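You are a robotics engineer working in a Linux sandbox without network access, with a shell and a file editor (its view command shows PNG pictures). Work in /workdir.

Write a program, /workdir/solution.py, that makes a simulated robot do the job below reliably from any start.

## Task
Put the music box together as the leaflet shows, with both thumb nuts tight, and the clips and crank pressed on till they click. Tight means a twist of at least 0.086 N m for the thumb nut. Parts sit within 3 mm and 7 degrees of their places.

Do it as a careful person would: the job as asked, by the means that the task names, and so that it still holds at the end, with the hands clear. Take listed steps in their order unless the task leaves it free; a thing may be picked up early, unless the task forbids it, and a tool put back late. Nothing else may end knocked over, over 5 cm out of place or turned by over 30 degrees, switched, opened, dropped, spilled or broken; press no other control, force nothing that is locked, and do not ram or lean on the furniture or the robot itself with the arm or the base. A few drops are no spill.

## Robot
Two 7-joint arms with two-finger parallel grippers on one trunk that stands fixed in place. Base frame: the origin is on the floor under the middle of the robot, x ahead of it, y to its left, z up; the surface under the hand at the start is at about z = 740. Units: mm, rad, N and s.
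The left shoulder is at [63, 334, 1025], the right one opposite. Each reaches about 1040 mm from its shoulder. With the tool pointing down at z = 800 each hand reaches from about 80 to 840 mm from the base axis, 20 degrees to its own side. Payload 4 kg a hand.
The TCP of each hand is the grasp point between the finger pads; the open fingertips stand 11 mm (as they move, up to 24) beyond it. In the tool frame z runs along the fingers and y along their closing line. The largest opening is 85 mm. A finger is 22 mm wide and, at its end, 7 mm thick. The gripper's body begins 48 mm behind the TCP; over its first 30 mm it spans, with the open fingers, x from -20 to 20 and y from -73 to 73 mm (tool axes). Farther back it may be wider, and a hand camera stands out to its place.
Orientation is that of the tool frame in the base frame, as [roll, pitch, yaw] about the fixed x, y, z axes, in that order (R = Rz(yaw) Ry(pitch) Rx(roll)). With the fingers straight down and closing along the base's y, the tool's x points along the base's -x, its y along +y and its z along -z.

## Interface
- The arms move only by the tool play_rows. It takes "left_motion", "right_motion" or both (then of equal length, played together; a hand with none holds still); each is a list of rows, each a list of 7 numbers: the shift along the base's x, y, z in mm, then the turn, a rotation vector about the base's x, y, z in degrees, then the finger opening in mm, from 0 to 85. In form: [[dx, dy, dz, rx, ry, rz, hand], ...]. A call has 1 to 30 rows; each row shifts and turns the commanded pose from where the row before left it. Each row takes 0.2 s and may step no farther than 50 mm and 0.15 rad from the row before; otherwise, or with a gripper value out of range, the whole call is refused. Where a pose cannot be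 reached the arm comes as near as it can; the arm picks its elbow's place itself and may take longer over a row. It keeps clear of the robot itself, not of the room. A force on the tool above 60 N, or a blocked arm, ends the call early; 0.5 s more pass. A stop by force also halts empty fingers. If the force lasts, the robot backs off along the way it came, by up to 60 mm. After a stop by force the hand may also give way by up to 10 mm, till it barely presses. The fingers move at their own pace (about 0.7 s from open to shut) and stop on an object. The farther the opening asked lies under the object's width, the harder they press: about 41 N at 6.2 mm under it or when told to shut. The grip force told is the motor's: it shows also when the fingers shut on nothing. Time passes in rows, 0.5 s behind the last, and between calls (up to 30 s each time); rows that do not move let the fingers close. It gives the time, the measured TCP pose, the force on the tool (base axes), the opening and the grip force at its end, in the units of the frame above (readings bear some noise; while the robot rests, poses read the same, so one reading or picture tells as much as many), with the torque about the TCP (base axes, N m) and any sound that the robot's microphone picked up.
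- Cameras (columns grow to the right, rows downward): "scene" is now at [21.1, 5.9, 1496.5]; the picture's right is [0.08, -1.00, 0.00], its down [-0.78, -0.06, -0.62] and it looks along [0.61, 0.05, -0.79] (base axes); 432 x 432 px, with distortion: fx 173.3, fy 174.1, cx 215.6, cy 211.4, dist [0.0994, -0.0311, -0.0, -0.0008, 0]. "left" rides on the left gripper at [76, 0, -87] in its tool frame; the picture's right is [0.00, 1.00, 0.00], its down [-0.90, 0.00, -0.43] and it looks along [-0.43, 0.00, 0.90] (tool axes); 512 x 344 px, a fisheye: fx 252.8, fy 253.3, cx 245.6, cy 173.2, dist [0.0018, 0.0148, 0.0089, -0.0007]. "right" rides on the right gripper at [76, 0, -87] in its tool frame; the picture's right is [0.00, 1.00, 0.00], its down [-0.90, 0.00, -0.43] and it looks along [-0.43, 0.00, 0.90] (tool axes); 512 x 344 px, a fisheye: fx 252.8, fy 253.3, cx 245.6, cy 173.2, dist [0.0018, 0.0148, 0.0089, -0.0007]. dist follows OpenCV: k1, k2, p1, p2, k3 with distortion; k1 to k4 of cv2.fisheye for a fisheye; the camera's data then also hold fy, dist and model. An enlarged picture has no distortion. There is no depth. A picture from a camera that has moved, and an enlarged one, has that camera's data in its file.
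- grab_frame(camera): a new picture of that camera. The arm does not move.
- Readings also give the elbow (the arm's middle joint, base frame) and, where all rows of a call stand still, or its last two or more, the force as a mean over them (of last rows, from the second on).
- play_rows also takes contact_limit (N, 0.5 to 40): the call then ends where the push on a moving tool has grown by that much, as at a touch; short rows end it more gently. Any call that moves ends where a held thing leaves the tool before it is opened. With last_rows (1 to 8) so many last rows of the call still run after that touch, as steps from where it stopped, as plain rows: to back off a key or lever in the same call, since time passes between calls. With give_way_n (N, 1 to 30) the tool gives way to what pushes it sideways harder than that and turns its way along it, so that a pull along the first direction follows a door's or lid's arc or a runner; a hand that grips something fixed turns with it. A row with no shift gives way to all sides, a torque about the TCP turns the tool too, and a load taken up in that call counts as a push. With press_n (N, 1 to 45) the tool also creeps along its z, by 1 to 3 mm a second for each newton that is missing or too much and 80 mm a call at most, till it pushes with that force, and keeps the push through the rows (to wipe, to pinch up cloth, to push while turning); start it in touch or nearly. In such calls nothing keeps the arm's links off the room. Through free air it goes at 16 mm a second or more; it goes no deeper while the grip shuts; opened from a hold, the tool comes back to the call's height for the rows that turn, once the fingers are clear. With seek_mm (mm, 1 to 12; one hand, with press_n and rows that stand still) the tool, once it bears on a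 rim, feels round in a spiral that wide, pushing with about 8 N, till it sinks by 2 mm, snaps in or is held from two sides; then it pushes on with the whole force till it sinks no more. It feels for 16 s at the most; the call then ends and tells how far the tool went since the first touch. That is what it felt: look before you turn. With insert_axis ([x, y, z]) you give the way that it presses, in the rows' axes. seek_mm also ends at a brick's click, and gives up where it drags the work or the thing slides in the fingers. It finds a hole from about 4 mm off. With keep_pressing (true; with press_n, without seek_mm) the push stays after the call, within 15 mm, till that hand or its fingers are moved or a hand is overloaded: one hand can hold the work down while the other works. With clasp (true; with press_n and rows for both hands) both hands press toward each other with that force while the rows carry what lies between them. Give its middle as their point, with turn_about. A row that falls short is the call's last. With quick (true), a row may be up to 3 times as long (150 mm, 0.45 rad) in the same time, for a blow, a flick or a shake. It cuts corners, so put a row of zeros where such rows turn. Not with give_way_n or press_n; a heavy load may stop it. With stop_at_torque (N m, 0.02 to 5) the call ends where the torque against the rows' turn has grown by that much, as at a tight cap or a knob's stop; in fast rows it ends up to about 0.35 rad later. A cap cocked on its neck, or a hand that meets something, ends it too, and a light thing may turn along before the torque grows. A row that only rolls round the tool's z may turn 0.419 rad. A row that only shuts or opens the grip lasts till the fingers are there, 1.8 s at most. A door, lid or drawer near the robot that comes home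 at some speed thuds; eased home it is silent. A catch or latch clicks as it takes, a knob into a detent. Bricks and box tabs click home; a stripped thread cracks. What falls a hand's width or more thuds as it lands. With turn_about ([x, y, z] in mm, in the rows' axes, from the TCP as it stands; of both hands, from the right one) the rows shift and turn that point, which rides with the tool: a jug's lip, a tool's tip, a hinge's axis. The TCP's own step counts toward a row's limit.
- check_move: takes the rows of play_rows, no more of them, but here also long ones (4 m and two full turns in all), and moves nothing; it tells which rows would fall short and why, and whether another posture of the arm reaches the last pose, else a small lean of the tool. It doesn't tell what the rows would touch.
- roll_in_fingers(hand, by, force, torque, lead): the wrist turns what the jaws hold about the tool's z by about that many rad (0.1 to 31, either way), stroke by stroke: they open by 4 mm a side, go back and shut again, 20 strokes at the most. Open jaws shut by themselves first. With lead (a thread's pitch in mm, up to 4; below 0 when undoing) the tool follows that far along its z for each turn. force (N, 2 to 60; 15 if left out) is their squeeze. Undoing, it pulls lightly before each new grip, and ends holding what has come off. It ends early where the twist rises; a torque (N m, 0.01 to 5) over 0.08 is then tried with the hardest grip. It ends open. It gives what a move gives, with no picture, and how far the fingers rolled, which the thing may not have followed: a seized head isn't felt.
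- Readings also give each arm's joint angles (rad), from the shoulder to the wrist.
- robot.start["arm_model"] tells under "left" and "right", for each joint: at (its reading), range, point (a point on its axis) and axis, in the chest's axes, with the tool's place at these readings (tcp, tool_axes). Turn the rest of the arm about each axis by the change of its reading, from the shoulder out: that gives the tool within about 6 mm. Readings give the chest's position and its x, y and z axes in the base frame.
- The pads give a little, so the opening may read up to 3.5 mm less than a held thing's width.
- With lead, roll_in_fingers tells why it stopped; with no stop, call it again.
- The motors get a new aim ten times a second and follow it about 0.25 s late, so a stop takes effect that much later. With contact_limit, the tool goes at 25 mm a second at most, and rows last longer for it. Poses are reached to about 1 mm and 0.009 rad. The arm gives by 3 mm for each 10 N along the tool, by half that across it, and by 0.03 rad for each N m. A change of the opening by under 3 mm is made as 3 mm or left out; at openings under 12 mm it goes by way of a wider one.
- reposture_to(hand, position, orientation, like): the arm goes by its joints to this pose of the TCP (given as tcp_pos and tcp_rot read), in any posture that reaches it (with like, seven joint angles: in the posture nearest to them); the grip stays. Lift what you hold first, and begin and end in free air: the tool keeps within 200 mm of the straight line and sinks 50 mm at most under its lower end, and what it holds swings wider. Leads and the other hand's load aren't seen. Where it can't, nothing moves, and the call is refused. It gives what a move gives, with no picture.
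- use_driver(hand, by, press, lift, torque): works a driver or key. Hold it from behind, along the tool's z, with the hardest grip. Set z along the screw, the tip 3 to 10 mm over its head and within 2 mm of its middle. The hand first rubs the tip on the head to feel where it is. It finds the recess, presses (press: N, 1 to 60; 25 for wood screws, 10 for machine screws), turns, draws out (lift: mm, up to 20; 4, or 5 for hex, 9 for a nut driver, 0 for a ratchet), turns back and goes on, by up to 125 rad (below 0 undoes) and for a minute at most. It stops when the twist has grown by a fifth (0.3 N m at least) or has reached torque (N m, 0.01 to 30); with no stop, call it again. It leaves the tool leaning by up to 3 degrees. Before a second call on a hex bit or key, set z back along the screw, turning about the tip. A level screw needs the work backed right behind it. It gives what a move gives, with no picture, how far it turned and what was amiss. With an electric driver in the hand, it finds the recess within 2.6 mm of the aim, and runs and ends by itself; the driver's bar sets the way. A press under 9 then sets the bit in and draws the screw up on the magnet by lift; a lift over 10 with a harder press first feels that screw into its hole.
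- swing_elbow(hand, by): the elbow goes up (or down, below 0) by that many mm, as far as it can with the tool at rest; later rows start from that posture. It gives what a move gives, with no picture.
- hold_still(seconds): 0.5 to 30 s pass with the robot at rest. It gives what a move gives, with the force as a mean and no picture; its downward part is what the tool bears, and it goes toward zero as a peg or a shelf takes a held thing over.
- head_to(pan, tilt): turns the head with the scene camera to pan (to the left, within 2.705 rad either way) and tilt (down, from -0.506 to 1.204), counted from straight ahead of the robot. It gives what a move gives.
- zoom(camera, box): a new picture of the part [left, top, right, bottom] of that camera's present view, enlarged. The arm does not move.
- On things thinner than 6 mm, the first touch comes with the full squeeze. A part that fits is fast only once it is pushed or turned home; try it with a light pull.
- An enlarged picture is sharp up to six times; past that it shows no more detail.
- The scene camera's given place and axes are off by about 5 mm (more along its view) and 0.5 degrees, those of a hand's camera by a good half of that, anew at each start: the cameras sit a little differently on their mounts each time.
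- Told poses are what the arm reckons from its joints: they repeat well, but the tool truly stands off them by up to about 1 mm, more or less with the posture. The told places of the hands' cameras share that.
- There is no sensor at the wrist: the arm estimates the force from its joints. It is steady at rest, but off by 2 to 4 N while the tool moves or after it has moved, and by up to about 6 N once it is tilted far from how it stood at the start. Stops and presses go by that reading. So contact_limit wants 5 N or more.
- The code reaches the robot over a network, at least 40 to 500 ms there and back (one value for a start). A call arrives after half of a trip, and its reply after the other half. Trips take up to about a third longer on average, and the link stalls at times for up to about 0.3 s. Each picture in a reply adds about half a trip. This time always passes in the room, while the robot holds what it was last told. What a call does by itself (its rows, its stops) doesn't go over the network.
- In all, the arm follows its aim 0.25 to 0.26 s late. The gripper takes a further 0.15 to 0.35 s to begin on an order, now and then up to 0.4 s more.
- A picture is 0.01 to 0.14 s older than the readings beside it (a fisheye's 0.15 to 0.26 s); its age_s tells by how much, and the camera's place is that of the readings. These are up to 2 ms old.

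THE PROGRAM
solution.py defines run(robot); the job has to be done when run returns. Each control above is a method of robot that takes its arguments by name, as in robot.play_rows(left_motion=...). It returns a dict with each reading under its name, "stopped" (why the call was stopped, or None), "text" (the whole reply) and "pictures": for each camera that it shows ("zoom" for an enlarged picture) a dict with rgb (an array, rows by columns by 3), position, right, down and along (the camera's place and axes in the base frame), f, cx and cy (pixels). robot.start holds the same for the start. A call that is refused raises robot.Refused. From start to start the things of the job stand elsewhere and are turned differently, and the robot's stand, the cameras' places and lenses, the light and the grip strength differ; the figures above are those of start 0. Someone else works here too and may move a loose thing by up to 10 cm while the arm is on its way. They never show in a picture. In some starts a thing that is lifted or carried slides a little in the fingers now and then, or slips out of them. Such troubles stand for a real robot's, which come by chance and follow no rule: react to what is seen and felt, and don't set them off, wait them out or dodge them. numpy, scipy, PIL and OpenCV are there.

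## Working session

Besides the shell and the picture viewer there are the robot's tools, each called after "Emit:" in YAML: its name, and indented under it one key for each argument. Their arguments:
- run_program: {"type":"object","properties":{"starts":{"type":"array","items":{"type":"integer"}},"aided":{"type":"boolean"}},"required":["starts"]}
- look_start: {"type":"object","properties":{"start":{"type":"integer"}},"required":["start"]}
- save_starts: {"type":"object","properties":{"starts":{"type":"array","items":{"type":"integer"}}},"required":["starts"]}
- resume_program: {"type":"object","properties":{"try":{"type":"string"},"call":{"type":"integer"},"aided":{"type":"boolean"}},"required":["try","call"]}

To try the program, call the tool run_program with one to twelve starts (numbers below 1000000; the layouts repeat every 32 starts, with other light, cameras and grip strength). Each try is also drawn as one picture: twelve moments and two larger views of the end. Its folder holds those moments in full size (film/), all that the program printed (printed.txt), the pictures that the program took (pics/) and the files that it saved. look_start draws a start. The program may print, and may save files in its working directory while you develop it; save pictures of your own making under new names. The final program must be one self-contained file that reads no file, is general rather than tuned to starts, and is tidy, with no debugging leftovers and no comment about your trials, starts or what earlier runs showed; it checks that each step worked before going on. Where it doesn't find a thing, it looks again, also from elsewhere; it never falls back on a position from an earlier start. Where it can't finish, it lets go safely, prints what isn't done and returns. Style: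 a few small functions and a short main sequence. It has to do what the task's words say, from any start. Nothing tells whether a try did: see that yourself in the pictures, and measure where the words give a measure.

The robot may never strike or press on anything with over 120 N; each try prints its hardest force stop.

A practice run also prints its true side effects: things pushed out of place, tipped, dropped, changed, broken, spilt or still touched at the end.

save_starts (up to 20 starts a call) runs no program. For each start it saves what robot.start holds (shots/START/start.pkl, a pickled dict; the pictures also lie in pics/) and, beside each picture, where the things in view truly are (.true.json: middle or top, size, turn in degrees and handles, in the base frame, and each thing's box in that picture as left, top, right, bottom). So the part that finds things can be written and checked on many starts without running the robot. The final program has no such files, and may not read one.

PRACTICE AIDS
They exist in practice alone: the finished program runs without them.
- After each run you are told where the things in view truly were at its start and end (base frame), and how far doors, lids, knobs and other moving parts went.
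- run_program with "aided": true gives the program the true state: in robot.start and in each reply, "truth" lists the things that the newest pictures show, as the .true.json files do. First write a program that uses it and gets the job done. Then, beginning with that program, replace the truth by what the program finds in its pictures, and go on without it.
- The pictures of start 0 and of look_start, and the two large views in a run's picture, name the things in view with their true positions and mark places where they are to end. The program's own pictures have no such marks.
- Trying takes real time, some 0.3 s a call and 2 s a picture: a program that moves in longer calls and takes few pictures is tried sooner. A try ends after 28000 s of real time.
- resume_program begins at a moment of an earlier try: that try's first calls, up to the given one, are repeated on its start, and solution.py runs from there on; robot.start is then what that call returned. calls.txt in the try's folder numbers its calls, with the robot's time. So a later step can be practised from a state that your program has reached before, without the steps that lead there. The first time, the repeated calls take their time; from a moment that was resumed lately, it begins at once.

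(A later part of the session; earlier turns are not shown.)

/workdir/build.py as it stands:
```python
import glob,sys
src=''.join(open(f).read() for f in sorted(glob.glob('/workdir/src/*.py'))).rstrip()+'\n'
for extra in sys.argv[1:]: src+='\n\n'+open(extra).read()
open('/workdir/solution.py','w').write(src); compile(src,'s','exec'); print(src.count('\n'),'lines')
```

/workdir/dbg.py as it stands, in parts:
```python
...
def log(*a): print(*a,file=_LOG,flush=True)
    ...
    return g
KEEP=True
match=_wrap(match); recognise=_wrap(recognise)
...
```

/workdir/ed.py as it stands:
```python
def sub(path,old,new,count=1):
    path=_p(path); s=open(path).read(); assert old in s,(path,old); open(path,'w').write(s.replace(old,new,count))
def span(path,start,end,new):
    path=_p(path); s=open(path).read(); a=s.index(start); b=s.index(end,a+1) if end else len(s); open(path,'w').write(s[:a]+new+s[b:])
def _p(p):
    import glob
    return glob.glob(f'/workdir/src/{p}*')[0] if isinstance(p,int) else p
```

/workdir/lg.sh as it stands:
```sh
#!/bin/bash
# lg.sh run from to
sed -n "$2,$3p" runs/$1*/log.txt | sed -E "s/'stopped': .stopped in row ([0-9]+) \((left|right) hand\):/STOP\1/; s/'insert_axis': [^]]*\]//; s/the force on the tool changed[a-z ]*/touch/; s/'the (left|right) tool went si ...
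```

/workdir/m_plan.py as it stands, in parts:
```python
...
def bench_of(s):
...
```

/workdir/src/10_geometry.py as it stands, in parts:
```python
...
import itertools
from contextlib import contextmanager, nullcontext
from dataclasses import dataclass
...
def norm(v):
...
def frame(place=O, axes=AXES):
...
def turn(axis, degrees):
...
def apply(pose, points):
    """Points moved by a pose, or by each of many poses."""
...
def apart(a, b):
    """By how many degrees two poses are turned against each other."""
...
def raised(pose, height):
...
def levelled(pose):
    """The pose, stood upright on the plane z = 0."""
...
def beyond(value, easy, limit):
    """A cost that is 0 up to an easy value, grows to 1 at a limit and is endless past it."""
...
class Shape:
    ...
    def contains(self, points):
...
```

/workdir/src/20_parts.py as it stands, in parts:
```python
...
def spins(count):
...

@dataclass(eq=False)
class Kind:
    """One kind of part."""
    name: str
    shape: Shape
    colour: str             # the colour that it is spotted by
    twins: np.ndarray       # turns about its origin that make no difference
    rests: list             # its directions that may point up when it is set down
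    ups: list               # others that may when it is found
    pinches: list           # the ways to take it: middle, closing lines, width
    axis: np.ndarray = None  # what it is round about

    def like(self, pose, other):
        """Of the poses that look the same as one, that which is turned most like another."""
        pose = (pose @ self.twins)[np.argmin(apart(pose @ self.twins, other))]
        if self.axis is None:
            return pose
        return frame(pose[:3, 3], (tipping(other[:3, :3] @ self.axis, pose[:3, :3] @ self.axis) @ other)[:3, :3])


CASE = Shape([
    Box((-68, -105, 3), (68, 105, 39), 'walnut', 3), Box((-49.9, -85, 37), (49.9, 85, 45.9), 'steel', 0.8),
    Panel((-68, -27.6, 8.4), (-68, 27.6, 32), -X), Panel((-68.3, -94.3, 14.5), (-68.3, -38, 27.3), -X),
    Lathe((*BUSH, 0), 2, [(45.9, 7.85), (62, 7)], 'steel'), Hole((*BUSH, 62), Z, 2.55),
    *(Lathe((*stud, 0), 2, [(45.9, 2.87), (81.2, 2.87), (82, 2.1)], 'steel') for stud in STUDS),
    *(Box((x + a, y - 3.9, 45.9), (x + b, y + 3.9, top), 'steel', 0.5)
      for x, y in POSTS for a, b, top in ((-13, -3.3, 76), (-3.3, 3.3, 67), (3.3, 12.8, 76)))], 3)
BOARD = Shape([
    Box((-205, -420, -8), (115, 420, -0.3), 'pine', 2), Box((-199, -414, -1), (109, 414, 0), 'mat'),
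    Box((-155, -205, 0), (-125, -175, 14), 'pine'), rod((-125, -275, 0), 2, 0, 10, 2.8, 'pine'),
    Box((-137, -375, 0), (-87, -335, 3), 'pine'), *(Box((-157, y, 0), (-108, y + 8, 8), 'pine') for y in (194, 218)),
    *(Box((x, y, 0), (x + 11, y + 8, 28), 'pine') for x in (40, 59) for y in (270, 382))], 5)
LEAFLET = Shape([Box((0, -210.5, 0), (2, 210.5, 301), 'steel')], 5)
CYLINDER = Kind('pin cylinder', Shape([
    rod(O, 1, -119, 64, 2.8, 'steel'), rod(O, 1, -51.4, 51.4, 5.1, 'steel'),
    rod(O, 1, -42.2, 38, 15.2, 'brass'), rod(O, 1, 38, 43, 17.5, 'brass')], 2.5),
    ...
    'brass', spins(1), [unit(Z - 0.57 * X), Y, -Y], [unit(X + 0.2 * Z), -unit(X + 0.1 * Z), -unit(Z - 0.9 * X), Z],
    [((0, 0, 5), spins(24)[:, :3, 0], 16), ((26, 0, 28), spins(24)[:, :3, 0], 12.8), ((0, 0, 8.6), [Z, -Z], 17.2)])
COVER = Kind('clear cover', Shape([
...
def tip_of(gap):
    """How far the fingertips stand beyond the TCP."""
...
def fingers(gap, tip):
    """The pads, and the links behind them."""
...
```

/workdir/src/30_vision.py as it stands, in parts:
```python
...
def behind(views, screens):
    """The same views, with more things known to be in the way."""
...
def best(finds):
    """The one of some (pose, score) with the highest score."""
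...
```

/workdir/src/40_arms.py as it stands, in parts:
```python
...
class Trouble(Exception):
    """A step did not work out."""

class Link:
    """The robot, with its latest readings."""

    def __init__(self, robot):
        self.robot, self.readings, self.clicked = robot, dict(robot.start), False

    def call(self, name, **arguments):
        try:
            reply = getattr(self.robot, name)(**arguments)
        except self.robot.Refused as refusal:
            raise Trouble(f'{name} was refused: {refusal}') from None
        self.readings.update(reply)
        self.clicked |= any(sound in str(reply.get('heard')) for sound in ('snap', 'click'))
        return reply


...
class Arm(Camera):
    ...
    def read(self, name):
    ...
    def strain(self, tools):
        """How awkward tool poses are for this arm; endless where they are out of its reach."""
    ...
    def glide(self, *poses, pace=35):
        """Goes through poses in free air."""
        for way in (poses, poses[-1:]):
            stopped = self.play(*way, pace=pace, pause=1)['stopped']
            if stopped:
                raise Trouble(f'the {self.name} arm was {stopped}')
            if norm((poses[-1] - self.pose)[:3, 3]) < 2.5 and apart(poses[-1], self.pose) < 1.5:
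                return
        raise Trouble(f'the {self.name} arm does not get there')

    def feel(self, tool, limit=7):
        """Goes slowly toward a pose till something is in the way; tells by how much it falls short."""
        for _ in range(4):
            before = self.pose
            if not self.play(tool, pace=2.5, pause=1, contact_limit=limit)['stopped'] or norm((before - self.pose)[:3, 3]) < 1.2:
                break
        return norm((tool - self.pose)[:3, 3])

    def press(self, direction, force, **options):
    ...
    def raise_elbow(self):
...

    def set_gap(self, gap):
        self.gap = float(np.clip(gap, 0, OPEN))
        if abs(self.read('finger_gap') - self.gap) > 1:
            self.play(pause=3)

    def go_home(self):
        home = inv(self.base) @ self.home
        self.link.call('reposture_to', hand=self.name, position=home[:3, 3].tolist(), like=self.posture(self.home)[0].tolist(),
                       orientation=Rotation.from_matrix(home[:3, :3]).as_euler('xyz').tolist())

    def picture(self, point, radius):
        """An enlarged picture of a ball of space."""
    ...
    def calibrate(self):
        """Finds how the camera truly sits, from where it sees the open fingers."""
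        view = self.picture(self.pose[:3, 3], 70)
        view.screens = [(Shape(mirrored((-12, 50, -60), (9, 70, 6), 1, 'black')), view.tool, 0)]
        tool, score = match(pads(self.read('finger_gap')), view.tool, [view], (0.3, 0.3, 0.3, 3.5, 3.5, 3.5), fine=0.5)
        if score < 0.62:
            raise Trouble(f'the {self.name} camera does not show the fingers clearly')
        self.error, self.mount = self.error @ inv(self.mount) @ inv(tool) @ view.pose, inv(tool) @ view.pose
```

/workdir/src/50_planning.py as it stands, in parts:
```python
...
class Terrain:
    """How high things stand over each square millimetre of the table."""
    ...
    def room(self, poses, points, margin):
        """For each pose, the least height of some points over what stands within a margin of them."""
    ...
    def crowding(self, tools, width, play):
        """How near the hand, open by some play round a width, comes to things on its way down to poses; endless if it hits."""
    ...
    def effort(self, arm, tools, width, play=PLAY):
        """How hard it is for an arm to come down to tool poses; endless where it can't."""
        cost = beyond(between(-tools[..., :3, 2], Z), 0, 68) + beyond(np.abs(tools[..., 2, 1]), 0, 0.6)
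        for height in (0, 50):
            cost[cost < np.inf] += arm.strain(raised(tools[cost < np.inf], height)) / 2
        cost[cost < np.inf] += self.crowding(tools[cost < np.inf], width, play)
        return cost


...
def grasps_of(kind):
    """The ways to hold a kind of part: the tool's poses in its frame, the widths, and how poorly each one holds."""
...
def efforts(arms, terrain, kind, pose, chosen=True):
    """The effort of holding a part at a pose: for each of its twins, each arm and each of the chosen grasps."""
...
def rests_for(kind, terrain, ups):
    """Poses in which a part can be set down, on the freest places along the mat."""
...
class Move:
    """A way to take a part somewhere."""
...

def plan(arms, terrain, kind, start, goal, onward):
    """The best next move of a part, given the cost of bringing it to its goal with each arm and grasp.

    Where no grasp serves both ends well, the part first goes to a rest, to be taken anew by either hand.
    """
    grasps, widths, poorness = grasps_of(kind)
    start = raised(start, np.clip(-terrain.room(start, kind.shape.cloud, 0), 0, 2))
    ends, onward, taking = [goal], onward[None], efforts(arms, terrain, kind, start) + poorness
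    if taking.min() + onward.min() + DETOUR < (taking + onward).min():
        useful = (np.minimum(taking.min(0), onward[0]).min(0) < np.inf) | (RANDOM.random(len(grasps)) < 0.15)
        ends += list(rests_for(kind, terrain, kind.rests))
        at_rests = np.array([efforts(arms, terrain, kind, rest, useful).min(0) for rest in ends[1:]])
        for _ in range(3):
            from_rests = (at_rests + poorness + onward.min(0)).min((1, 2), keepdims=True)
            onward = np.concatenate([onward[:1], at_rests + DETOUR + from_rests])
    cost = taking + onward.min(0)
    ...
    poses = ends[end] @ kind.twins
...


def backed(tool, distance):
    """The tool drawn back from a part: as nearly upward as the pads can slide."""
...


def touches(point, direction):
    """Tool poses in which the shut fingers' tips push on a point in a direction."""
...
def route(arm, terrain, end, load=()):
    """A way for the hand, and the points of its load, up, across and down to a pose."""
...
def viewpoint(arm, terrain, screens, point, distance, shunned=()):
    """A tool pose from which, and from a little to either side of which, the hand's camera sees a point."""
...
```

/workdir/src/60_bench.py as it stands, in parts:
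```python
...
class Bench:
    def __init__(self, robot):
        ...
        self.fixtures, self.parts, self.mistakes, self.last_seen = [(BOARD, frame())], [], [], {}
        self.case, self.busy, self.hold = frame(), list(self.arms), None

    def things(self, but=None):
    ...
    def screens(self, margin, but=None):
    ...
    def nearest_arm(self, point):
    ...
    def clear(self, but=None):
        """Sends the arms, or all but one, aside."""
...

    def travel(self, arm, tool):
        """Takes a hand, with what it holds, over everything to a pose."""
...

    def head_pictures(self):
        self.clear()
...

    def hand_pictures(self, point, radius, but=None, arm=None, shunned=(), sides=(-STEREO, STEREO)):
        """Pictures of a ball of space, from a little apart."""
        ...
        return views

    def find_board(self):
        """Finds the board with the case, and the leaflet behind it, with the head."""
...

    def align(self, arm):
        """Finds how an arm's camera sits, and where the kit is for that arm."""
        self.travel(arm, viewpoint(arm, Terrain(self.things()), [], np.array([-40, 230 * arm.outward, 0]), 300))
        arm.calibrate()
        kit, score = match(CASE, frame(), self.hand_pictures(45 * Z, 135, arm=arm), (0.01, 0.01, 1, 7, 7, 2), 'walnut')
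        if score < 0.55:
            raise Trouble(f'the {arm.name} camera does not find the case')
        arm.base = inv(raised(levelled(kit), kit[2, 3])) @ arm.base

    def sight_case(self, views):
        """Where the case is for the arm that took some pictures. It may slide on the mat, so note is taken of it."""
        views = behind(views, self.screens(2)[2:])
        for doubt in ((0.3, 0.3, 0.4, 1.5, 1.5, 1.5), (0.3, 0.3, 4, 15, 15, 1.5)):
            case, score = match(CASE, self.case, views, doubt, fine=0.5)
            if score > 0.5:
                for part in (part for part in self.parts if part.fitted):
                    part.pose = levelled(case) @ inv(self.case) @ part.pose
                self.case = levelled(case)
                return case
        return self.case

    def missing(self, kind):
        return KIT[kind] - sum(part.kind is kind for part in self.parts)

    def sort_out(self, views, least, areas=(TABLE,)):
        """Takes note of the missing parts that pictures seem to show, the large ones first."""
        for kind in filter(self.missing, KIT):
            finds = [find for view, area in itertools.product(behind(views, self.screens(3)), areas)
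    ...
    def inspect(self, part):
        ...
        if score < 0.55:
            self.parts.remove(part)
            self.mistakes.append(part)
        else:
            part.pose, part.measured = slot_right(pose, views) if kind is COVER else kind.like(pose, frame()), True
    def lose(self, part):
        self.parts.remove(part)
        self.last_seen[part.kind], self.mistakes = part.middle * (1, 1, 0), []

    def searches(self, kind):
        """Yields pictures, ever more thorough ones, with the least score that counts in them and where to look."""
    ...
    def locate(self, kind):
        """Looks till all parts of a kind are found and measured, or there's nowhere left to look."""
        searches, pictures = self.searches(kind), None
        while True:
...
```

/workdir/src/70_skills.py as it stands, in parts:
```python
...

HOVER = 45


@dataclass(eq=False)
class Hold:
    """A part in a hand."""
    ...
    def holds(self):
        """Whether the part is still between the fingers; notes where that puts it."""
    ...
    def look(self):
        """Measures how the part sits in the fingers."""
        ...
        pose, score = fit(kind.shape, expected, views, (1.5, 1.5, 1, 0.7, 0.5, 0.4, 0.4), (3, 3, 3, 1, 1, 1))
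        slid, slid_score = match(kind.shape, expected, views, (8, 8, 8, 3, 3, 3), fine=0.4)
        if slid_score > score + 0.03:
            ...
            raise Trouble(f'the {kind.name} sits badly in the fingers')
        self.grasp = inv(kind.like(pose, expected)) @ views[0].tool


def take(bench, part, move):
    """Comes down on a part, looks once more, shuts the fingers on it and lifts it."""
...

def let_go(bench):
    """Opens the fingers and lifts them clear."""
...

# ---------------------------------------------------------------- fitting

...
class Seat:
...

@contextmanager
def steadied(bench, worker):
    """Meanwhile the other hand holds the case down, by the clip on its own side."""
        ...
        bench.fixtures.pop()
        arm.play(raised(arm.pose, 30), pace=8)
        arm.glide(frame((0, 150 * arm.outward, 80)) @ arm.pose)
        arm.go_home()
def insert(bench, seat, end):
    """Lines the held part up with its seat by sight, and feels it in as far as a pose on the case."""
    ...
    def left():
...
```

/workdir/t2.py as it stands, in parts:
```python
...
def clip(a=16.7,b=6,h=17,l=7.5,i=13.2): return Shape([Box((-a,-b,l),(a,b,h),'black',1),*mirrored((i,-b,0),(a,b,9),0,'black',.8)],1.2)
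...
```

View /workdir/v/a.png

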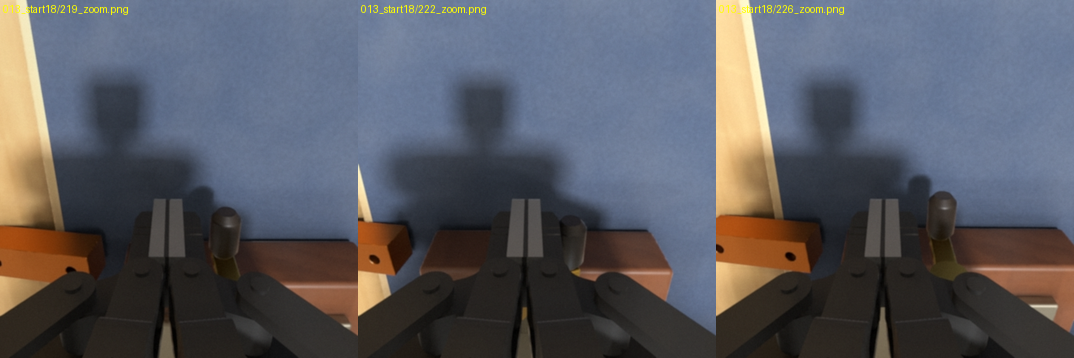

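```bash
cd /workdir
cat > t.py <<'EOF'
from ed import *
sub(10,"from contextlib import contextmanager, nullcontext","from contextlib import contextmanager, nullcontext, suppress")
# arms
sub(40,'''class Link:''','''class Stuck(Trouble):
    """A part neither goes home nor can be taken away again."""


class Link:''')
sub(40,'''        """Goes through poses in free air."""
        for way in (poses, poses[-1:]):''','''        """Goes through poses in free air. After a push, the first stretch only takes the load off."""
        for way in (poses, *[poses[-1:]] * 3):''')
sub(40,"pace=2.5, pause=1, contact_limit=limit","pace=2.5, pause=2, contact_limit=limit")
# planning
sub(50,"beyond(np.abs(tools[..., 2, 1]), 0, 0.6)","1.5 * beyond(np.abs(tools[..., 2, 1]), 0, 0.75)")
span(50,"def plan(","def backed",'''def plan(arms, terrain, kind, start, goals, onward):
    """The best next move of a part, given the cost of bringing it to each goal with each arm and grasp.

    Where no grasp serves both ends well, the part first goes to a rest, to be taken anew by either hand.
    """
    grasps, widths, poorness = grasps_of(kind)
    start = raised(start, np.clip(-terrain.room(start, kind.shape.cloud, 0), 0, 2))
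    ends, taking = list(goals), efforts(arms, terrain, kind, start) + poorness
    if taking.min() + onward.min() + DETOUR < (taking + onward.min(0)).min():
        useful = (np.minimum(taking.min(0), onward.min(0)).min(0) < np.inf) | (RANDOM.random(len(grasps)) < 0.15)
        ends += list(rests_for(kind, terrain, kind.rests))
        at_rests = np.array([efforts(arms, terrain, kind, rest, useful).min(0) for rest in ends[len(goals):]])
        for _ in range(3):
            from_rests = (at_rests + poorness + onward.min(0)).min((1, 2), keepdims=True)
            onward = np.concatenate([onward[:len(goals)], at_rests + DETOUR + from_rests])
    cost = taking + onward.min(0)
    twin, side, index = np.unravel_index(np.argmin(cost), cost.shape)
    arm, grasp, end = arms[side], kind.twins[twin] @ grasps[index], np.argmin(onward[:, side, index])
    poses = ends[end] @ kind.twins
    pose = poses[np.argmin(terrain.effort(arm, poses @ grasp, widths[index]))]
    return Move(cost.min(), arm, grasp, widths[index], pose, end < len(goals))


''')
# bench
sub(60,"self.case, self.busy, self.hold = frame(), list(self.arms), None","self.case, self.busy, self.hold, self.poor_eyes = frame(), list(self.arms), None, []")
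span(60,"    def travel(","    def head_pictures",'''    def travel(self, arm, tool, gap=0):
        """Takes a hand, with what it holds, over everything to a pose; it arrives with the fingers at a gap."""
        self.clear(arm)
        arm.raise_elbow()
        arm.set_gap(min(gap, arm.gap))
        part, load = (self.hold.part, [self.hold.load()]) if self.hold else (None, [])
        arm.glide(*route(arm, Terrain(self.things(part)), tool, load))
        arm.set_gap(gap)

''')
span(60,"    def hand_pictures(","    def find_board",'''    def hand_pictures(self, point, radius, but=None, arm=None, sides=(-STEREO, STEREO)):
        """Pictures of a ball of space, from a little apart, and not from where a look has been of no use."""
        arm, views = arm or self.nearest_arm(point), []
        distance = np.clip(1.5 * radius + 130, 235, 380)
        tool = viewpoint(arm, Terrain(self.things()), self.screens(2, but), point, distance, self.poor_eyes)
        for side in sides:
            self.travel(arm, tool @ frame(side * Y), OPEN)
            views.append(arm.picture(point, radius))
        return views

''')
span(60,"    def align(","    def missing",'''    def align(self, arm):
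        """Finds how an arm's camera sits, and where the kit is for that arm."""
        for y in (230, 330, 160):
            self.travel(arm, viewpoint(arm, Terrain(self.things()), [], np.array([-40, y * arm.outward, 0]), 300), OPEN)
            if arm.calibrate():
                views = self.hand_pictures(apply(self.case, 45 * Z), 135, arm=arm)
                case, score = match(CASE, self.case, views, (0.01, 0.01, 1, 7, 7, 2), 'walnut')
                if score > 0.55:
                    arm.base = self.case @ inv(raised(levelled(case), case[2, 3])) @ arm.base
                    return
                self.poor_eyes.append(views[0].eye)
                self.sight_case(views)
        raise Trouble(f'the {arm.name} camera does not show the fingers and the case clearly')

    def sight_case(self, views):
        """Where the case is for the arm that took some pictures. It may slide on the mat, so note is taken of it."""
        views = behind(views, self.screens(2)[2:])
        for turned, shifted in ((0.4, 1.5), (4, 15), (12, 50)):
            case, score = match(CASE, self.case, views, (0.3, 0.3, turned, shifted, shifted, 1.5), fine=0.5)
            if score > 0.5:
                for part in (part for part in self.parts if part.fitted):
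                    part.pose = levelled(case) @ inv(self.case) @ part.pose
                self.case = levelled(case)
                return case
        raise Trouble('the case is not to be seen')

''')
sub(60,'''            self.parts.remove(part)
            self.mistakes.append(part)
''','''            self.lose(part)
            self.mistakes.append(part)
            self.poor_eyes.append(views[0].eye)
''')
sub(60,"self.last_seen[part.kind], self.mistakes = part.middle * (1, 1, 0), []","self.last_seen[part.kind] = part.middle * (1, 1, 0)")
sub(60,"searches, pictures = self.searches(kind), None","searches, pictures, self.mistakes = self.searches(kind), None, []")
span(40,"    def set_gap","    def go_home",'''    def set_gap(self, gap):
        gap = float(np.clip(gap, 0, OPEN))
        if gap != self.gap:
            self.gap = gap
            self.play(pause=3)

''')
sub(40,'''"""Finds how the camera truly sits, from where it sees the open fingers."""''','''"""Finds how the camera truly sits, from where it sees the open fingers; tells whether that worked."""''')
span(40,"        if score < 0.62:",None,'''        if score > 0.62:
            self.error, self.mount = self.error @ inv(self.mount) @ inv(tool) @ view.pose, inv(tool) @ view.pose
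        return score > 0.62


''')
# skills
span(70,"        slid, slid_score = match","        self.grasp = inv(kind.like",'''        for turned, shifted in ((8, 3), (25, 6)):
            pose, score = best([(pose, score + 0.03), match(kind.shape, expected, views, [turned] * 3 + [shifted] * 3, fine=0.4)])
            if score > 0.6:
                break
        if score < 0.5:
            raise Trouble(f'the {kind.name} sits badly in the fingers')
''')
span(70,"def take(","def let_go",'''def grip(bench, part, arm, grasp, width):
    """Comes down on a part, looks once more and shuts the fingers on it."""
    kind, terrain, tool = part.kind, Terrain(bench.things(part)), part.pose @ grasp
    play = min((7, 5, PLAY), key=lambda play: min(terrain.crowding(raised(tool, [1]), width, play)[0], 10 * play) - play / 100)
    bench.travel(arm, backed(tool, HOVER), width + 2 * play)
    views = behind([arm.picture(part.middle, kind.shape.radius + 8)], bench.screens(-2, part))
    pose, score = match(kind.shape, part.pose, views, (2, 2, 2, 2, 2, 0.8), fine=0.5)
    part.measured = False
    if score < 0.55:
        raise Trouble(f'the {kind.name} is no longer where it was')
    part.pose = kind.like(pose, part.pose)
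    arm.glide(backed(part.pose @ grasp, 30))
    if arm.feel(part.pose @ grasp) > 3:
        raise Trouble(f'the fingers do not get down round the {kind.name}')
    arm.set_gap(0)
    if abs(arm.read('finger_gap') - width) > 4:
        arm.set_gap(max(width, arm.read('finger_gap')) + 2 * PLAY)
        raise Trouble(f'the fingers missed the {kind.name}')
    bench.hold = Hold(arm, part, inv(part.pose) @ arm.pose, width)


''')
span(70,"def let_go","# ---------------------------------------------------------------- fitting",'''def lift(arm):
    arm.feel(backed(arm.pose, 30), 15)


def let_go(bench):
    """Opens the fingers, if they hold something, and lifts them clear."""
    hold, bench.hold = bench.hold, None
    if hold:
        hold.holds()
        hold.arm.set_gap(max(hold.width + 2 * PLAY, hold.arm.read('finger_gap') + 3))
        lift(hold.arm)


def set_down(bench, rest):
    hold = bench.hold
    bench.travel(hold.arm, raised(rest, 30) @ hold.grasp)
    with suppress(Trouble):
        hold.look()
    hold.arm.glide(raised(rest, 20) @ hold.grasp)
    hold.arm.feel(raised(rest, -2) @ hold.grasp)
    let_go(bench)


def recover(bench):
    """Gets the hands empty and off the work after a step has gone wrong."""
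    hold = bench.hold
    for arm in bench.busy:
        lift(arm)
    if hold and hold.holds():
        terrain, kind = Terrain(bench.things(hold.part)), hold.part.kind
        rests = rests_for(kind, terrain, [*kind.rests, hold.part.pose[2, :3]])[:, None] @ kind.twins
        cost = np.minimum(terrain.effort(hold.arm, raised(rests, 3) @ hold.grasp, hold.width), 10 + hold.arm.strain(rests @ hold.grasp))
        set_down(bench, rests[np.unravel_index(np.argmin(cost), cost.shape)])
    elif hold:
        bench.hold = None
        bench.lose(hold.part)


''')
span(70,"@dataclass(eq=False)\nclass Seat","@contextmanager",'''@dataclass(eq=False)
class Seat:
    """Where on the case a part belongs."""
    kind: Kind
    pose: np.ndarray
    inward: np.ndarray      # the way that the part goes in
    depth: float            # how far out it first meets its seat
    short: float            # how far out the hand that brings it leaves off
    fasten: object          # what does the rest
    button: tuple = None    # the point of the part that is pushed on
    spins: tuple = (0,)     # by how many degrees it may be turned about its z

    def out(self, distance):
        return frame(np.multiply.outer(distance, -self.inward))

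    def goals(self, distance):
        return self.out(distance) @ self.pose @ turn(Z, self.spins)

    def unfit(self, grasps):
        """The cost of grasps for this seat: a nut has to lie on the tool's axis and stand out of the fingers."""
        if self.kind is not NUT:
            return 0
        middle = inv(grasps)[..., :3, 3]
        return (beyond(norm(middle[..., :2]), 0, 2.2) + beyond(norm(grasps[..., :2, 2]), 0, 0.09)
                + beyond(tip_of(22) - middle[..., 2], 5, 7.2))

    def costs(self, bench, terrain):
        """How hard it is to bring the part in, for each goal, arm and grasp."""
        cost = np.mean([[efforts(bench.arms, terrain, self.kind, bench.case @ goal) for goal in self.goals(distance)]
                        for distance in (self.short, self.depth + 12)], 0).min(1) + self.unfit(grasps_of(self.kind)[0])
        cost[:, [arm.outward * self.inward[1] > 0 for arm in bench.arms]] = np.inf
        return cost + (np.array(self.spins)[:, None, None] / 50) ** 2


''')
sub(70,'''        arm.play(raised(arm.pose, 30), pace=8)
''','''        arm.glide(raised(arm.pose, 30), pace=8)
''')
span(70,"    for _ in range(4):\n        if left() > 2.2 and hold.holds():",None,'''    for force in (10, 10, 14, 18):
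        if left() > 2.2 and hold.holds():
            arm.press(inward, force, seek_mm=2.5)
    if left() > 2.2 or not hold.holds():
        arm.glide(frame((left() - way - 6) * inward) @ arm.pose, pace=4)
        raise Trouble(f'the {seat.kind.name} does not go in')


def push(bench, seat, hold, forces):
    """Lets a part go and pushes on it with the shut fingers, harder and harder unless it has clicked."""
    let_go(bench)
    arm, inward, terrain = hold.arm, bench.case[:3, :3] @ seat.inward, Terrain(bench.things())
    here, home = (apply(pose, np.array(seat.button)) for pose in (hold.part.pose, bench.case @ seat.pose))
    tools, out = touches(home, inward), dot(home - here, inward)
    tool = tools[np.argmin(sum(terrain.effort(arm, frame(-(out + gap) * inward) @ tools, 0, 0) for gap in (5, 10)))]
    bench.travel(arm, frame(-(out + 10) * inward) @ tool)
    if arm.feel(frame(6 * inward) @ tool) > 2.5:
        for force in forces:
            if not bench.link.clicked:
                arm.press(inward, force)
    arm.glide(frame(-20 * inward) @ arm.pose, pace=6)


def leave(bench, seat, hold):
    """For parts that their weight keeps in place."""
    if not bench.hold:
        raise Trouble(f'the {hold.part.kind.name} does not sit right')
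    let_go(bench)
    return True


def press_on(bench, seat, hold):
    push(bench, seat, hold, (20, 33, 45))
    return bench.link.clicked


def slide_home(bench, seat, hold):
    push(bench, seat, hold, [12] if bench.hold else [25])
    return True


def screw_down(bench, seat, hold):
    """Turns a nut down its stud, after backing it off if this is not the first go; tells whether it has come tight."""
    arm, stopped = hold.arm, None
    if not bench.hold:
        grip(bench, hold.part, arm, hold.grasp, hold.width)
        bench.link.call('roll_in_fingers', hand=arm.name, by=-8, lead=-PITCH, force=40)
    for _ in range(3):
        stopped = stopped or bench.link.call('roll_in_fingers', hand=arm.name, by=20, lead=PITCH, torque=TIGHT)['stopped']
    let_go(bench)
    return 'torque' in str(stopped)


def sits_home(bench, seat, hold):
    """Looks whether a part is all the way in its seat."""
    part, kind, cloud = hold.part, seat.kind, apply(seat.pose, seat.kind.shape.cloud)
    point = apply(bench.case, cloud[~CASE.contains(cloud)].mean(0))
    for doubt in (2 + 0 * seat.inward, 2 + np.abs(seat.inward) * seat.depth / 3):
        views = bench.hand_pictures(point, max(kind.shape.radius + 14, 55), part, hold.arm)
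        home = kind.like(bench.sight_case(views) @ seat.pose, part.pose)
        pose, score = match(kind.shape, home, behind(views, bench.screens(-1, part)), (3, 3, 3, *doubt), fine=0.5)
        part.pose = kind.like(pose, home) if score > 0.5 else home
        shift = (part.pose - home)[:3, 3] @ bench.case[:3, :3]
        if score > 0.5 and norm(shift) < 2.5 and apart(part.pose, home) < 6:
            return True
        bench.poor_eyes.append(views[0].eye)
    if score <= 0.5 or norm(np.cross(shift, seat.inward)) > 4 or norm(shift) > seat.depth - 2:
        raise Trouble(f'the {kind.name} is not in its seat')
    return False


def mount(bench, seat, end):
    """Brings the held part to a pose on the case and fastens it."""
    hold, arm, sideways = bench.hold, bench.hold.arm, not seat.inward[2]
    bench.travel(arm, raised(bench.case @ end, 105 - apply(end, seat.kind.shape.cloud)[:, 2].min()) @ hold.grasp)
    hold.look()
    bench.sight_case([arm.picture(apply(bench.case, end[:3, 3]), 150)])
    bench.travel(arm, bench.case @ seat.out(seat.depth - seat.short + 12) @ end @ hold.grasp)
    bench.link.clicked = False
    for _ in range(3):
        with steadied(bench, arm) if sideways else nullcontext():
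            if bench.hold:
                insert(bench, seat, end)
            fast = seat.fasten(bench, seat, hold)
        if bench.link.clicked or sits_home(bench, seat, hold) and fast:
            hold.part.pose, hold.part.measured, hold.part.fitted = bench.case @ seat.pose, True, True
            return
        bench.clear()
    raise Stuck(f'the {seat.kind.name} does not go home')


def choose(bench, seat):
    """The loose part that is easiest to bring to a seat, and its next move."""
    options = []
    for part in (part for part in bench.parts if part.kind is seat.kind and not part.fitted):
        terrain, goals = Terrain(bench.things(part)), bench.case @ seat.goals(seat.short)
        options.append((part, plan(bench.arms, terrain, seat.kind, part.pose, goals, seat.costs(bench, terrain))))
    if not options:
        raise Trouble(f'the {seat.kind.name} is nowhere to be seen')
    part, move = min(options, key=lambda option: option[1].cost)
    if move.cost == np.inf:
        part.measured = False
        raise Trouble(f'no hand can get at the {seat.kind.name} as it lies')
    return part, move


def fill(bench, seat):
    """Takes a part to a seat, by way of rests if it has to be turned over or change hands, and mounts it."""
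    for _ in range(6):
        bench.locate(seat.kind)
        part, move = choose(bench, seat)
        grip(bench, part, move.arm, move.grasp, move.width)
        lift(move.arm)
        bench.hold.look()
        if move.last:
            return mount(bench, seat, inv(bench.case) @ move.end)
        set_down(bench, move.end)
    raise Trouble(f'the {seat.kind.name} does not come to lie well')


# ---------------------------------------------------------------- the job

SEATS = [
    Seat(CYLINDER, frame((18, -6, 70)), -Z, 10, 0, leave),
    *(Seat(CLIP, frame((*post, 68.5)), -Z, 7.5, 2.5, press_on, (0, 0, 17)) for post in POSTS),
    Seat(FLYWHEEL, frame((*BUSH, 46)), -Z, 16, 0, leave),
    Seat(BLOCK, frame((-34, -8, 56)), -Z, 36, 0, leave),
    Seat(COMB, frame((-34, -8, 66)), -Z, 16, 3, leave),
    *(Seat(NUT, frame((*stud, 79.5)), -Z, 10, 6, screw_down) for stud in STUDS),
    Seat(DRAWER, frame((-68, 0, 8.8)), X, 66, 31, slide_home, (-18.2, 0, 12)),
    Seat(CRANK, frame((18, -112.5, 70), np.column_stack([-Z, X, -Y])), Y, 12.5, 2.5, press_on, (0, 0, 17.2), (0, 25, -25, 50, -50)),
    Seat(COVER, frame(39 * Z), -Z, 50, 0, leave)]


def insist(bench, step, *arguments):
    """Does a step; after a mishap it frees the hands and begins that step again."""
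    mishap, bench.poor_eyes = None, []
    for _ in range(7):
        try:
            if mishap:
                print(f'Trying again: {mishap}.')
                recover(bench)
            return step(bench, *arguments)
        except Stuck:
            raise
        except Trouble as trouble:
            mishap = trouble
    raise mishap


def survey(bench):
    """Finds the kit, and measures where each of its parts lies."""
    insist(bench, Bench.find_board)
    bench.sort_out(bench.head_pictures(), 0.53)
    for arm in bench.arms:
        insist(bench, Bench.align, arm)
    for kind in KIT:
        insist(bench, Bench.locate, kind)


def run(robot):
    bench, to_do = Bench(robot), list(SEATS)
    try:
        survey(bench)
        while to_do:
            insist(bench, fill, to_do[0])
            to_do.pop(0)
        print('The music box is put together.')
    except Trouble as trouble:
        print(f'Stopped because {trouble}. Not fitted: {", ".join(seat.kind.name for seat in to_do)}.')
        with suppress(Trouble):
            recover(bench)
    with suppress(Trouble):
        let_go(bench)
        bench.clear()
''')
sub(70,"HOVER = 45\n","HOVER = 45\nPITCH = 1.0     # of the studs' thread\nTIGHT = 0.15    # N m, with a margin over what the task asks for\n")
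EOF
python3 t.py && python3 build.py && sed -i 's/^KEEP=True/KEEP=True/' dbg.py && cat >> dbg.py <<'EOF'
_insist=insist
def insist(bench,step,*a):
    log('=====',step.__name__,*[getattr(getattr(x,'kind',x),'name','') for x in a],'t',bench.link.readings['t']); return _insist(bench,step,*a)
_tinit=Trouble.__init__
def _ti(self,*a): _tinit(self,*a); log('TROUBLE',*a)
Trouble.__init__=_ti
_run=run
def run(robot):
    try: _run(robot)
    except Exception: log(traceback.format_exc()); print('crash')
    log('cpu',_time.process_time()-_T0)
EOF
(python3 m_plan.py 1 2 3 7 8 9 > /tmp/a.txt & python3 m_plan.py 10 12 14 16 18 > /tmp/b.txt; wait; cat /tmp/a.txt /tmp/b.txt)
```

```text
1574 lines
1 41s cyl l0.8(30,30)|cli l4.4(4,0) l2.4(30,60)|cli r2.7(23,60)|fly r0.0(0,0)|blo l0.8(15,15)|com r0.2(0,0)|nut r0.2(1,0)|nut l1.7(1,0) r0.1(0,0)|dra r2.0(7,0)|cra r1.1(31,30)|cov r0.0(0,0)
2 25s cyl l2.2(42,30)|cli l1.6(9,60)|cli l5.9(15,15) r2.5(30,60)|fly l0.1(0,0)|blo l0.8(0,0)|com l0.5(0,0)|nut l0.4(1,0)|nut l1.1(1,0)|dra r1.0(3,0)|cra r0.7(16,45)|cov r0.4(26,30)
3 31s cyl l3.2(43,30)|cli r4.3(50,45)|cli r4.3(48,60)|fly l0.1(15,15)|blo l0.8(16,15)|com l0.9(16,15)|nut l1.8(1,0)|nut l3.0(0,0) r1.2(0,0)|dra r1.1(2,0)|cra r0.4(31,30)|cov r0.9(27,30)
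7 53s cyl l0.7(1,0)|cli l5.6(2,0) l2.4(30,60)|cli l10.6(46,45) r4.6(45,45) l0.6(15,15)|fly r0.0(0,0)|blo r0.5(0,0)|com l0.2(1,0)|nut l0.4(1,0)|nut l0.9(1,0)|dra r1.0(3,0)|cra r1.7(42,36)|cov r0.0(0,0)
8 41s cyl l2.4(46,45)|cli r2.9(43,45)|cli l6.2(16,15) r2.6(30,60)|fly r0.1(15,15)|blo r0.5(15,15)|com r0.6(15,15)|nut l2.5(1,0) r0.8(0,0)|nut l2.5(16,15) r0.4(0,0)|dra r1.0(3,0)|cra r0.7(31,30)|cov r0.4(30,30)
9 36s cyl l0.7(16,15)|cli l2.3(27,60)|cli l6.2(8,30) l2.5(45,45)|fly r0.1(15,15)|blo l0.7(10,15)|com l0.2(1,0)|nut l0.1(1,0)|nut l0.1(1,0)|dra r1.2(2,0)|cra r0.4(31,30)|cov r0.1(15,15)
10 47s cyl l0.8(31,30)|cli l2.5(32,60)|cli r11.8(14,15) l9.1(45,45) r4.1(45,45) r0.4(0,0)|fly r0.1(15,15)|blo r0.3(0,0)|com r0.2(0,0)|nut r0.1(1,0)|nut l2.3(15,15) r0.1(0,0)|dra r1.0(10,0)|cra r0.4(31,30)|cov r0.4(15,15)
12 50s cyl l0.7(0,0)|cli l2.6(31,60)|cli l11.4(14,15) l9.4(45,45) r4.3(45,45) r0.5(15,15)|fly l0.1(15,15)|blo l0.3(0,0)|com l0.1(1,0)|nut l0.1(1,0)|nut l0.1(1,0)|dra r1.2(7,0)|cra r0.8(31,30)|cov r0.2(18,15)
14 44s cyl l0.8(31,30)|cli l2.5(25,60)|cli l4.5(2,0) l2.5(45,45)|fly r0.1(15,15)|blo r0.7(1,0)|com r0.3(0,0)|nut l0.7(1,0)|nut l2.2(14,15) r0.1(0,0)|dra r1.4(8,0)|cra FAIL[ 107. -274.    6.]up[0. 1. 0.]|cov r0.1(15,15)
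16 39s cyl l0.6(0,0)|cli l2.2(25,60)|cli l2.6(45,45)|fly l0.0(0,0)|blo l0.7(0,0)|com l0.1(0,0)|nut l0.1(1,0)|nut l1.4(1,0)|dra r0.9(7,0)|cra FAIL[-137. -421.    3.]up[ 0.4  0.9 -0.2]|cov r0.1(11,15)
18 38s cyl l0.6(0,0)|cli l2.3(25,60)|cli l4.3(3,0) r2.3(30,60)|fly r0.1(14,15)|blo r1.3(3,15)|com l0.2(0,0)|nut l0.1(1,0)|nut l0.1(1,0)|dra r0.9(2,0)|cra r0.8(31,30)|cov r0.0(0,0)
```

```bash
cd /workdir && cat > m_f.py <<'EOF'
from m_plan import *
for s in (14,16):
    b=bench_of(s)
    for seat in SEATS[:9]:
        p=[p for p in b.parts if p.kind is seat.kind and not p.fitted][0]; p.pose=seat.pose; p.fitted=True
    seat=SEATS[9]; part=[p for p in b.parts if p.kind is CRANK][0]; t=Terrain(b.things(part)); G,W,P=grasps_of(CRANK)
    start=raised(part.pose,np.clip(-t.room(part.pose,CRANK.shape.cloud,0),0,2))
    tk=efforts(b.arms,t,CRANK,start)[0]+P; on=seat.costs(b,t)
    print(s,part.pose[:3,:3].round(2).tolist(),[(p.kind.name,p.middle.round()) for p in b.parts if not p.fitted],b.fixtures[1][1][:3,3].round())
    for w in set(W):
        print(' w',w,'take',tk[:,W==w].min(1).round(1),(tk[:,W==w]<99).sum(1),'on',on[:,1][:,W==w].min(1).round(1),(on[:,1][:,W==w]<99).sum(1))
    for up in CRANK.rests:
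        R=rests_for(CRANK,t,[up]); ar=np.array([efforts(b.arms,t,CRANK,r)[0] for r in R[:16]])
        print('  rest',up.round(1),'from start',(ar+tk).min().round(1),'to goal',(ar+P+on.min(0)).min().round(1))
EOF
python3 m_f.py
```

```text
14 [[-0.98, 0.02, -0.2], [-0.2, -0.02, 0.98], [0.02, 1.0, 0.02]] [('clear cover', array([ -10., -353.,   40.])), ('crank', array([ 107., -274.,    6.]))] [200.  80.  -3.]
 w 16.0 take [inf 1.4] [0 6] on [0.  0.3 0.3 1.  1. ] [1084  867  698  386  323]
 w 17.2 take [inf 0.8] [ 0 36] on [inf inf inf inf inf] [0 0 0 0 0]
 w 12.8 take [inf inf] [0 0] on [0.  0.3 0.3 1.  1. ] [461 416 408 302 385]
  rest [-0.5  0.   0.9] from start inf to goal 0.4
  rest [0. 1. 0.] from start 0.8 to goal inf
  rest [-0. -1. -0.] from start inf to goal 3.0
16 [[0.21, 0.14, 0.97], [0.89, -0.43, -0.13], [0.4, 0.89, -0.22]] [('clear cover', array([ 111., -353.,   38.])), ('crank', array([-137., -421.,    3.]))] [218.  84.  -2.]
 w 16.0 take [inf 0.7] [ 0 10] on [0.  0.3 0.3 1.  1.1] [1147  951  731  416  322]
 w 17.2 take [3.9 1. ] [ 4 70] on [inf inf inf inf inf] [0 0 0 0 0]
 w 12.8 take [3.2 0.4] [ 8 26] on [0.  0.3 0.3 1.  1. ] [673 522 607 372 650]
  rest [-0.5  0.   0.9] from start inf to goal 0.4
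  rest [0. 1. 0.] from start 1.3 to goal inf
  rest [-0. -1. -0.] from start inf to goal 3.1
```

```bash
cd /workdir && N=$(grep -n '===== crank' runs/012_start0*/log.txt | cut -d: -f1) && ./lg.sh 012_start0 $((N+20)) $((N+42)) 170; ls runs/012_start0/film
```

```text
112 l n6 d[ 0.55 -0.81 -10.38] -> [ 17.01 57.62 111.88] F[-4. 1. 8.9] g0.0/31 {cl: 7} 
113 l n7 -> [ 17.01 57.62 111.38] F[-15.7 5.7 40. ] g0.0/31 {'press_n': 40, , 'keep_pressing': True} 
 d30 match crank 0.88 at [ 0.24 -153.98 70.92] moved [-0.06 0.1 -0.06] [0.44 0.43 0.34]
 d31 match case 0.82 at [-2.11 4.21 42.06] moved [-0.23 1.42 -0.44] [-0.69 -0.04 0.14]
116 r n3 d[-0. 11.36 0.53] -> [ -7.21 -167.63 87.38] F[-2.4 0.1 -0.8] g12.7/41 
 d32 match crank 0.92 at [ 2.11 -143.53 70.25] moved [-0.43 0.46 -0.6 ] [ 0.02 0.04 -0.14]
 d33 match case 0.80 at [-2.05 4.23 42.47] moved [ 0.03 0.54 -0.03] [-0.32 0.02 -0.03]
119 r n2 d[-1.1 0.35 -0.12] -> [ -8.34 -166.73 87.28] F[-0.6 0.6 -1.3] g12.7/41 
120 r n9 d[-0.8 13.52 -0.09] -> [ -7.87 -154.83 86.78] F[-0.9 -2.4 -0.7] g12.7/40 {cl: 7} 
121 r n3 -> [ -8.38 -153.59 86.58] F[-1.8 0.1 0.4] g19.6/0 
122 r n13 d[ 7.51 0.54 29.04] -> [ -0.96 -153.69 115.58] F[-1.1 0.5 0.2] g19.2/0 {cl: 15} 
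123 r n3 -> [ -0.86 -153.7 115.68] F[-1.6 0.7 0.4] g0.0/29 
124 r n8 d[ 14.54 0.54 -27.89] -> [ 13.09 -154.93 87.78] F[-0.5 -0.1 -0.3] g0.0/29 
125 r n9 d[-0.55 17.6 0.01] -> [ 15.19 -138.95 87.58] F[-0.4 -3. 0.6] g0.0/31 {cl: 7} 
126 r n4 d[ 1.28 -19.96 -0. ] -> [ 13.94 -156.81 88.28] F[ 0. -0.3 -0.1] g0.0/29 
127 l n4 d[ 0. -0. 30.] -> [ 17.16 56.9 114.98] F[-1.3 0.3 2.6] g0.0/33 
128 l n6 d[-11.87 149.53 80. ] -> [ 17.64 207.04 195.68] F[-2.3 1.2 0.1] g0.0/33 
129 l repo n1 d[0 0 0] -> [-277.19 500.19 290.08] F[-1.3 -1.6 1.5] g0.0/33 
TROUBLE the crank does not click
130 r n12 d[ 0. 0. 25.] -> [ 13.36 -156.56 112.38] F[-1. 0. -1.2] g0.0/29 {cl: 15} 
131 r n22 d[-342.6 -487.3 178.5] -> [-367.05 -613.51 291.18] F[-1. -0.9 0.1] g0.0/29 
132 r repo n1 d[0 0 0] -> [-368.24 -614.52 290.48] F[-0.2 -0.2 -0.2] g0.0/29 
cpu 50.897741218
00_0s.png
01_32s.png
02_43s.png
03_69s.png
04_91s.png
05_117s.png
06_152s.png
07_172s.png
08_206s.png
09_248s.png
10_279s.png
11_325s.png
```

```bash
cd /workdir && cat > t.py <<'EOF'
from ed import *
sub(20,"((26, 0, 28), spins(24)[:, :3, 0], 12.8), ","")
sub(70,"(0, 25, -25, 50, -50)","range(-90, 91, 30)")
sub(70,"(np.array(self.spins)[:, None, None] / 50) ** 2","(np.array(self.spins)[:, None, None] / 70) ** 2")
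sub(70,'''def push(bench, seat, hold, forces):
    """Lets a part go and pushes on it with the shut fingers, harder and harder unless it has clicked."""
    let_go(bench)
''','''def bear_on(arm, inward, forces):
    """Presses harder and harder till something clicks, and eases off."""
    for force in forces:
        if not arm.link.clicked:
            arm.press(inward, force)
    arm.press(inward, 4)


def push(bench, seat, hold, forces):
    """Pushes on a part with the shut fingers."""
''')
sub(70,'''        for force in forces:
            if not bench.link.clicked:
                arm.press(inward, force)
    arm.glide(''','''        bear_on(arm, inward, forces)
    arm.glide(''')
span(70,"def press_on","def screw_down",'''def press_on(bench, seat, hold):
    """Presses a part on in the grip, and with the fingertips if that isn't enough; tells whether it has clicked."""
    if bench.hold:
        bear_on(hold.arm, bench.case[:3, :3] @ seat.inward, (20, 33, 42))
        let_go(bench)
    if not bench.link.clicked:
        push(bench, seat, hold, (25, 38, 45, 45))
    return bench.link.clicked


def slide_home(bench, seat, hold):
    forces = [12] if bench.hold else [25]
    let_go(bench)
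    push(bench, seat, hold, forces)
    return True


''')
EOF
python3 t.py && python3 build.py && (python3 m_plan.py 14 > /tmp/a.txt & python3 m_plan.py 16 > /tmp/b.txt; wait; cat /tmp/a.txt /tmp/b.txt | grep -o 'cra.*'); cat dd.py dv.py | head -60; grep -n -E 'recognise clip|PLAN' runs/012_start0/log.txt; cat m_scenes.py
```

```text
1586 lines
cra r3.1(2,0)|cov r0.1(15,15)
cra r3.4(27,0)|cov r0.1(11,15)
from dv import *
import pickle
def mkview(d):
    v=View.__new__(View); v.pose=d['pose']; v.f=d['f']; v.centre=d['centre']; v.rgb=d['rgb'].astype(np.float32); v.size=np.array(v.rgb.shape[1::-1]); v.slopes={}; v.tool=d['tool']
    v.screens=[] if v.tool is None else [(Shape(fingers(d.get('gap',85),tip_of(d.get('gap',85)))),v.tool,.7)]
    return v
def data(s):
    D=pickle.load(open(f'/workdir/data/{s}.pkl','rb')); D['views']=[(t,mkview(d)) for t,d in D['views']]; return D
def data2(s):
    D=data(s); c=D['case']@inv(D['case_head'])
    for t,v in D['views']:
        if t in('head','mid','wide'): v.told=v.pose; v.pose=c@v.pose
    return D
def of(D,tag): return [v for t,v in D['views'] if t==tag or t[0]==tag]
STARTS=(1,2,3,7,8,9,10,12,14,16,18)
KINDS={k.name:k for k in (CYLINDER,CLIP,FLYWHEEL,BLOCK,COMB,NUT,DRAWER,CRANK,COVER)}
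GT=pickle.load(open('/workdir/data/gt.pkl','rb'))
# dev: loads src and adds drawing + dimension fitting
from dev import *
import os
for _f in sorted(glob.glob('/workdir/src/*.py')): exec(compile(open(_f).read(),_f,'exec'))
def draw(view,items,crop=None,size=500,gamma=.75):
    pts=[]
    for shape,pose in items:
        p,t,w=shape.outline(apply(inv(pose),view.eye)); p=apply(pose,p); s=view.shows(p); pts.append((view.project(p[s]),w[s]))
    im=(255*(view.rgb/255)**gamma).astype(np.uint8)
    if crop and len(pts[0][0]):
        a=pts[0][0]; c=(a.min(0)+a.max(0))/2; h=(a.max(0)-a.min(0)).max()/2*crop
    else: c=view.size/2; h=view.size.max()/2
    k=size/2/h; M=np.array([[k,0,size/2-k*c[0]],[0,k,size/2-k*c[1]]])
    im=cv2.warpAffine(im,M,(size,size),flags=cv2.INTER_CUBIC)
    for a,w in pts:
        for (u,v),ww in zip(a@M[:,:2].T+M[:,2],w): cv2.circle(im,(int(u*16),int(v*16)),10,(0,255,0) if ww>.9 else (255,0,255),-1,cv2.LINE_AA,4)
    return im
def fit_dims(make,dims,groups,free,iters=4,reaches=(2,1.5,1,.7),faint=.02):
    """groups: list of [pose,[views]]; each has own pose"""
    dims=dict(dims)
    for it in range(iters):
        sh=make(**dims); reach=reaches[min(it,len(reaches)-1)]
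        alt=[make(**{**dims,k:dims[k]+.02}) for k in free]
        H=np.eye(len(free))/2**2; g=np.zeros(len(free))
        from scipy.spatial import cKDTree
        sc=[]
        for G in groups:
            G[0],s=fit(sh,G[0],G[1],(reach*1.5,reach,reach)); sc.append(s)
            rows=[];ws=[];es=[]
            for i,v in enumerate(G[1]):
                mid=apply(G[0],sh.middle); px=max(reach*v.scale(mid),2.5)
                p,r,e,w,c=edge_errors(sh,G[0],v,px)
                J=[]
                for a in alt:
                    q=apply(G[0],a.outline(apply(inv(G[0]),v.eye))[0]); d,ix=cKDTree(q).query(p)
                    J.append(np.where(d<.1,dot(q[ix]-p,r)/.02,0))
                ex=np.zeros((len(p),3*len(G[1]))); ex[:,3*i:3*i+3]=r
                rows.append(np.c_[np.array(J).T,np.cross(p-mid,r),r,ex]); ws.append(w*c/(e**2+(.3*px)**2)); es.append(e)
            A=np.vstack(rows);w=np.concatenate(ws);e=np.concatenate(es); n=len(free)
            N=A.T@(A*w[:,None]); b=A.T@(e*w); N[n:,n:]+=np.diag(np.r_[np.ones(6)*1e-2,np.ones(3*len(G[1]))*25]); 
            K=N[:n,n:]@inv(N[n:,n:]); H+=N[:n,:n]-K@N[n:,:n]; g+=b[:n]-K@b[n:]
        st=np.linalg.solve(H,g)
        for k,s in zip(free,st): dims[k]+=float(s)
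20:PLAN pin cylinder cost 0.62 left w30.4 last=True from [ 54. 302.  26.] tilts 1 0 end [18. -6. 70.] cpu 1
48:  d16 recognise clip 0.86 at [-121.33  323.72    6.09] moved [ 1.33 -1.87  2.  ] [-3.57 -1.95  0.68]
51:  d17 recognise clip 0.85 at [129.73 218.67  -1.35] moved [ 5.29  0.24 -5.58] [-0.01  1.97 -0.15]
52:PLAN bearing clip cost 2.60 left w33.4 last=True from [-121.  324.    6.] tilts 33 60 end [18. 50. 71.] cpu 5
98:PLAN crank cost 2.82 right w12.8 last=True from [ -87. -264.   16.] tilts 45 47 end [  16. -114.   70.] cpu 8
from dd import *
S={}
for s in STARTS:
    D=data2(s); kit=raised(levelled(D['case']),D['case'][2,3]); K=inv(kit)
    v=of(D,'mid')[0] if of(D,'mid') else of(D,'wide')[0]; v.pose=K@v.pose
    leaf,sc=best(spot(LEAFLET,'steel',[turn(Y,-30)[:3,2]],v,np.array([(120,-700,-2),(1200,700,0)])))
    parts=[]
    for n,_,p,_ in GT[s]:
        k=KINDS[n]; p=K@p@frame({BLOCK:10,NUT:7.5}.get(k,0)*Z)
        if k is COVER:
            vs=of(D,'clear cover')
            for w in vs: w.pose=K@w.pose
            p=slot_right(p,vs)
        parts.append((n,k.like(p,frame())))
    S[s]=dict(K=K,leaf=leaf,parts=parts); print(s,kit[:3,3].round(),round(sc,2),leaf[:3,3].round())
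pickle.dump(S,open('data/scenes.pkl','wb'))
```

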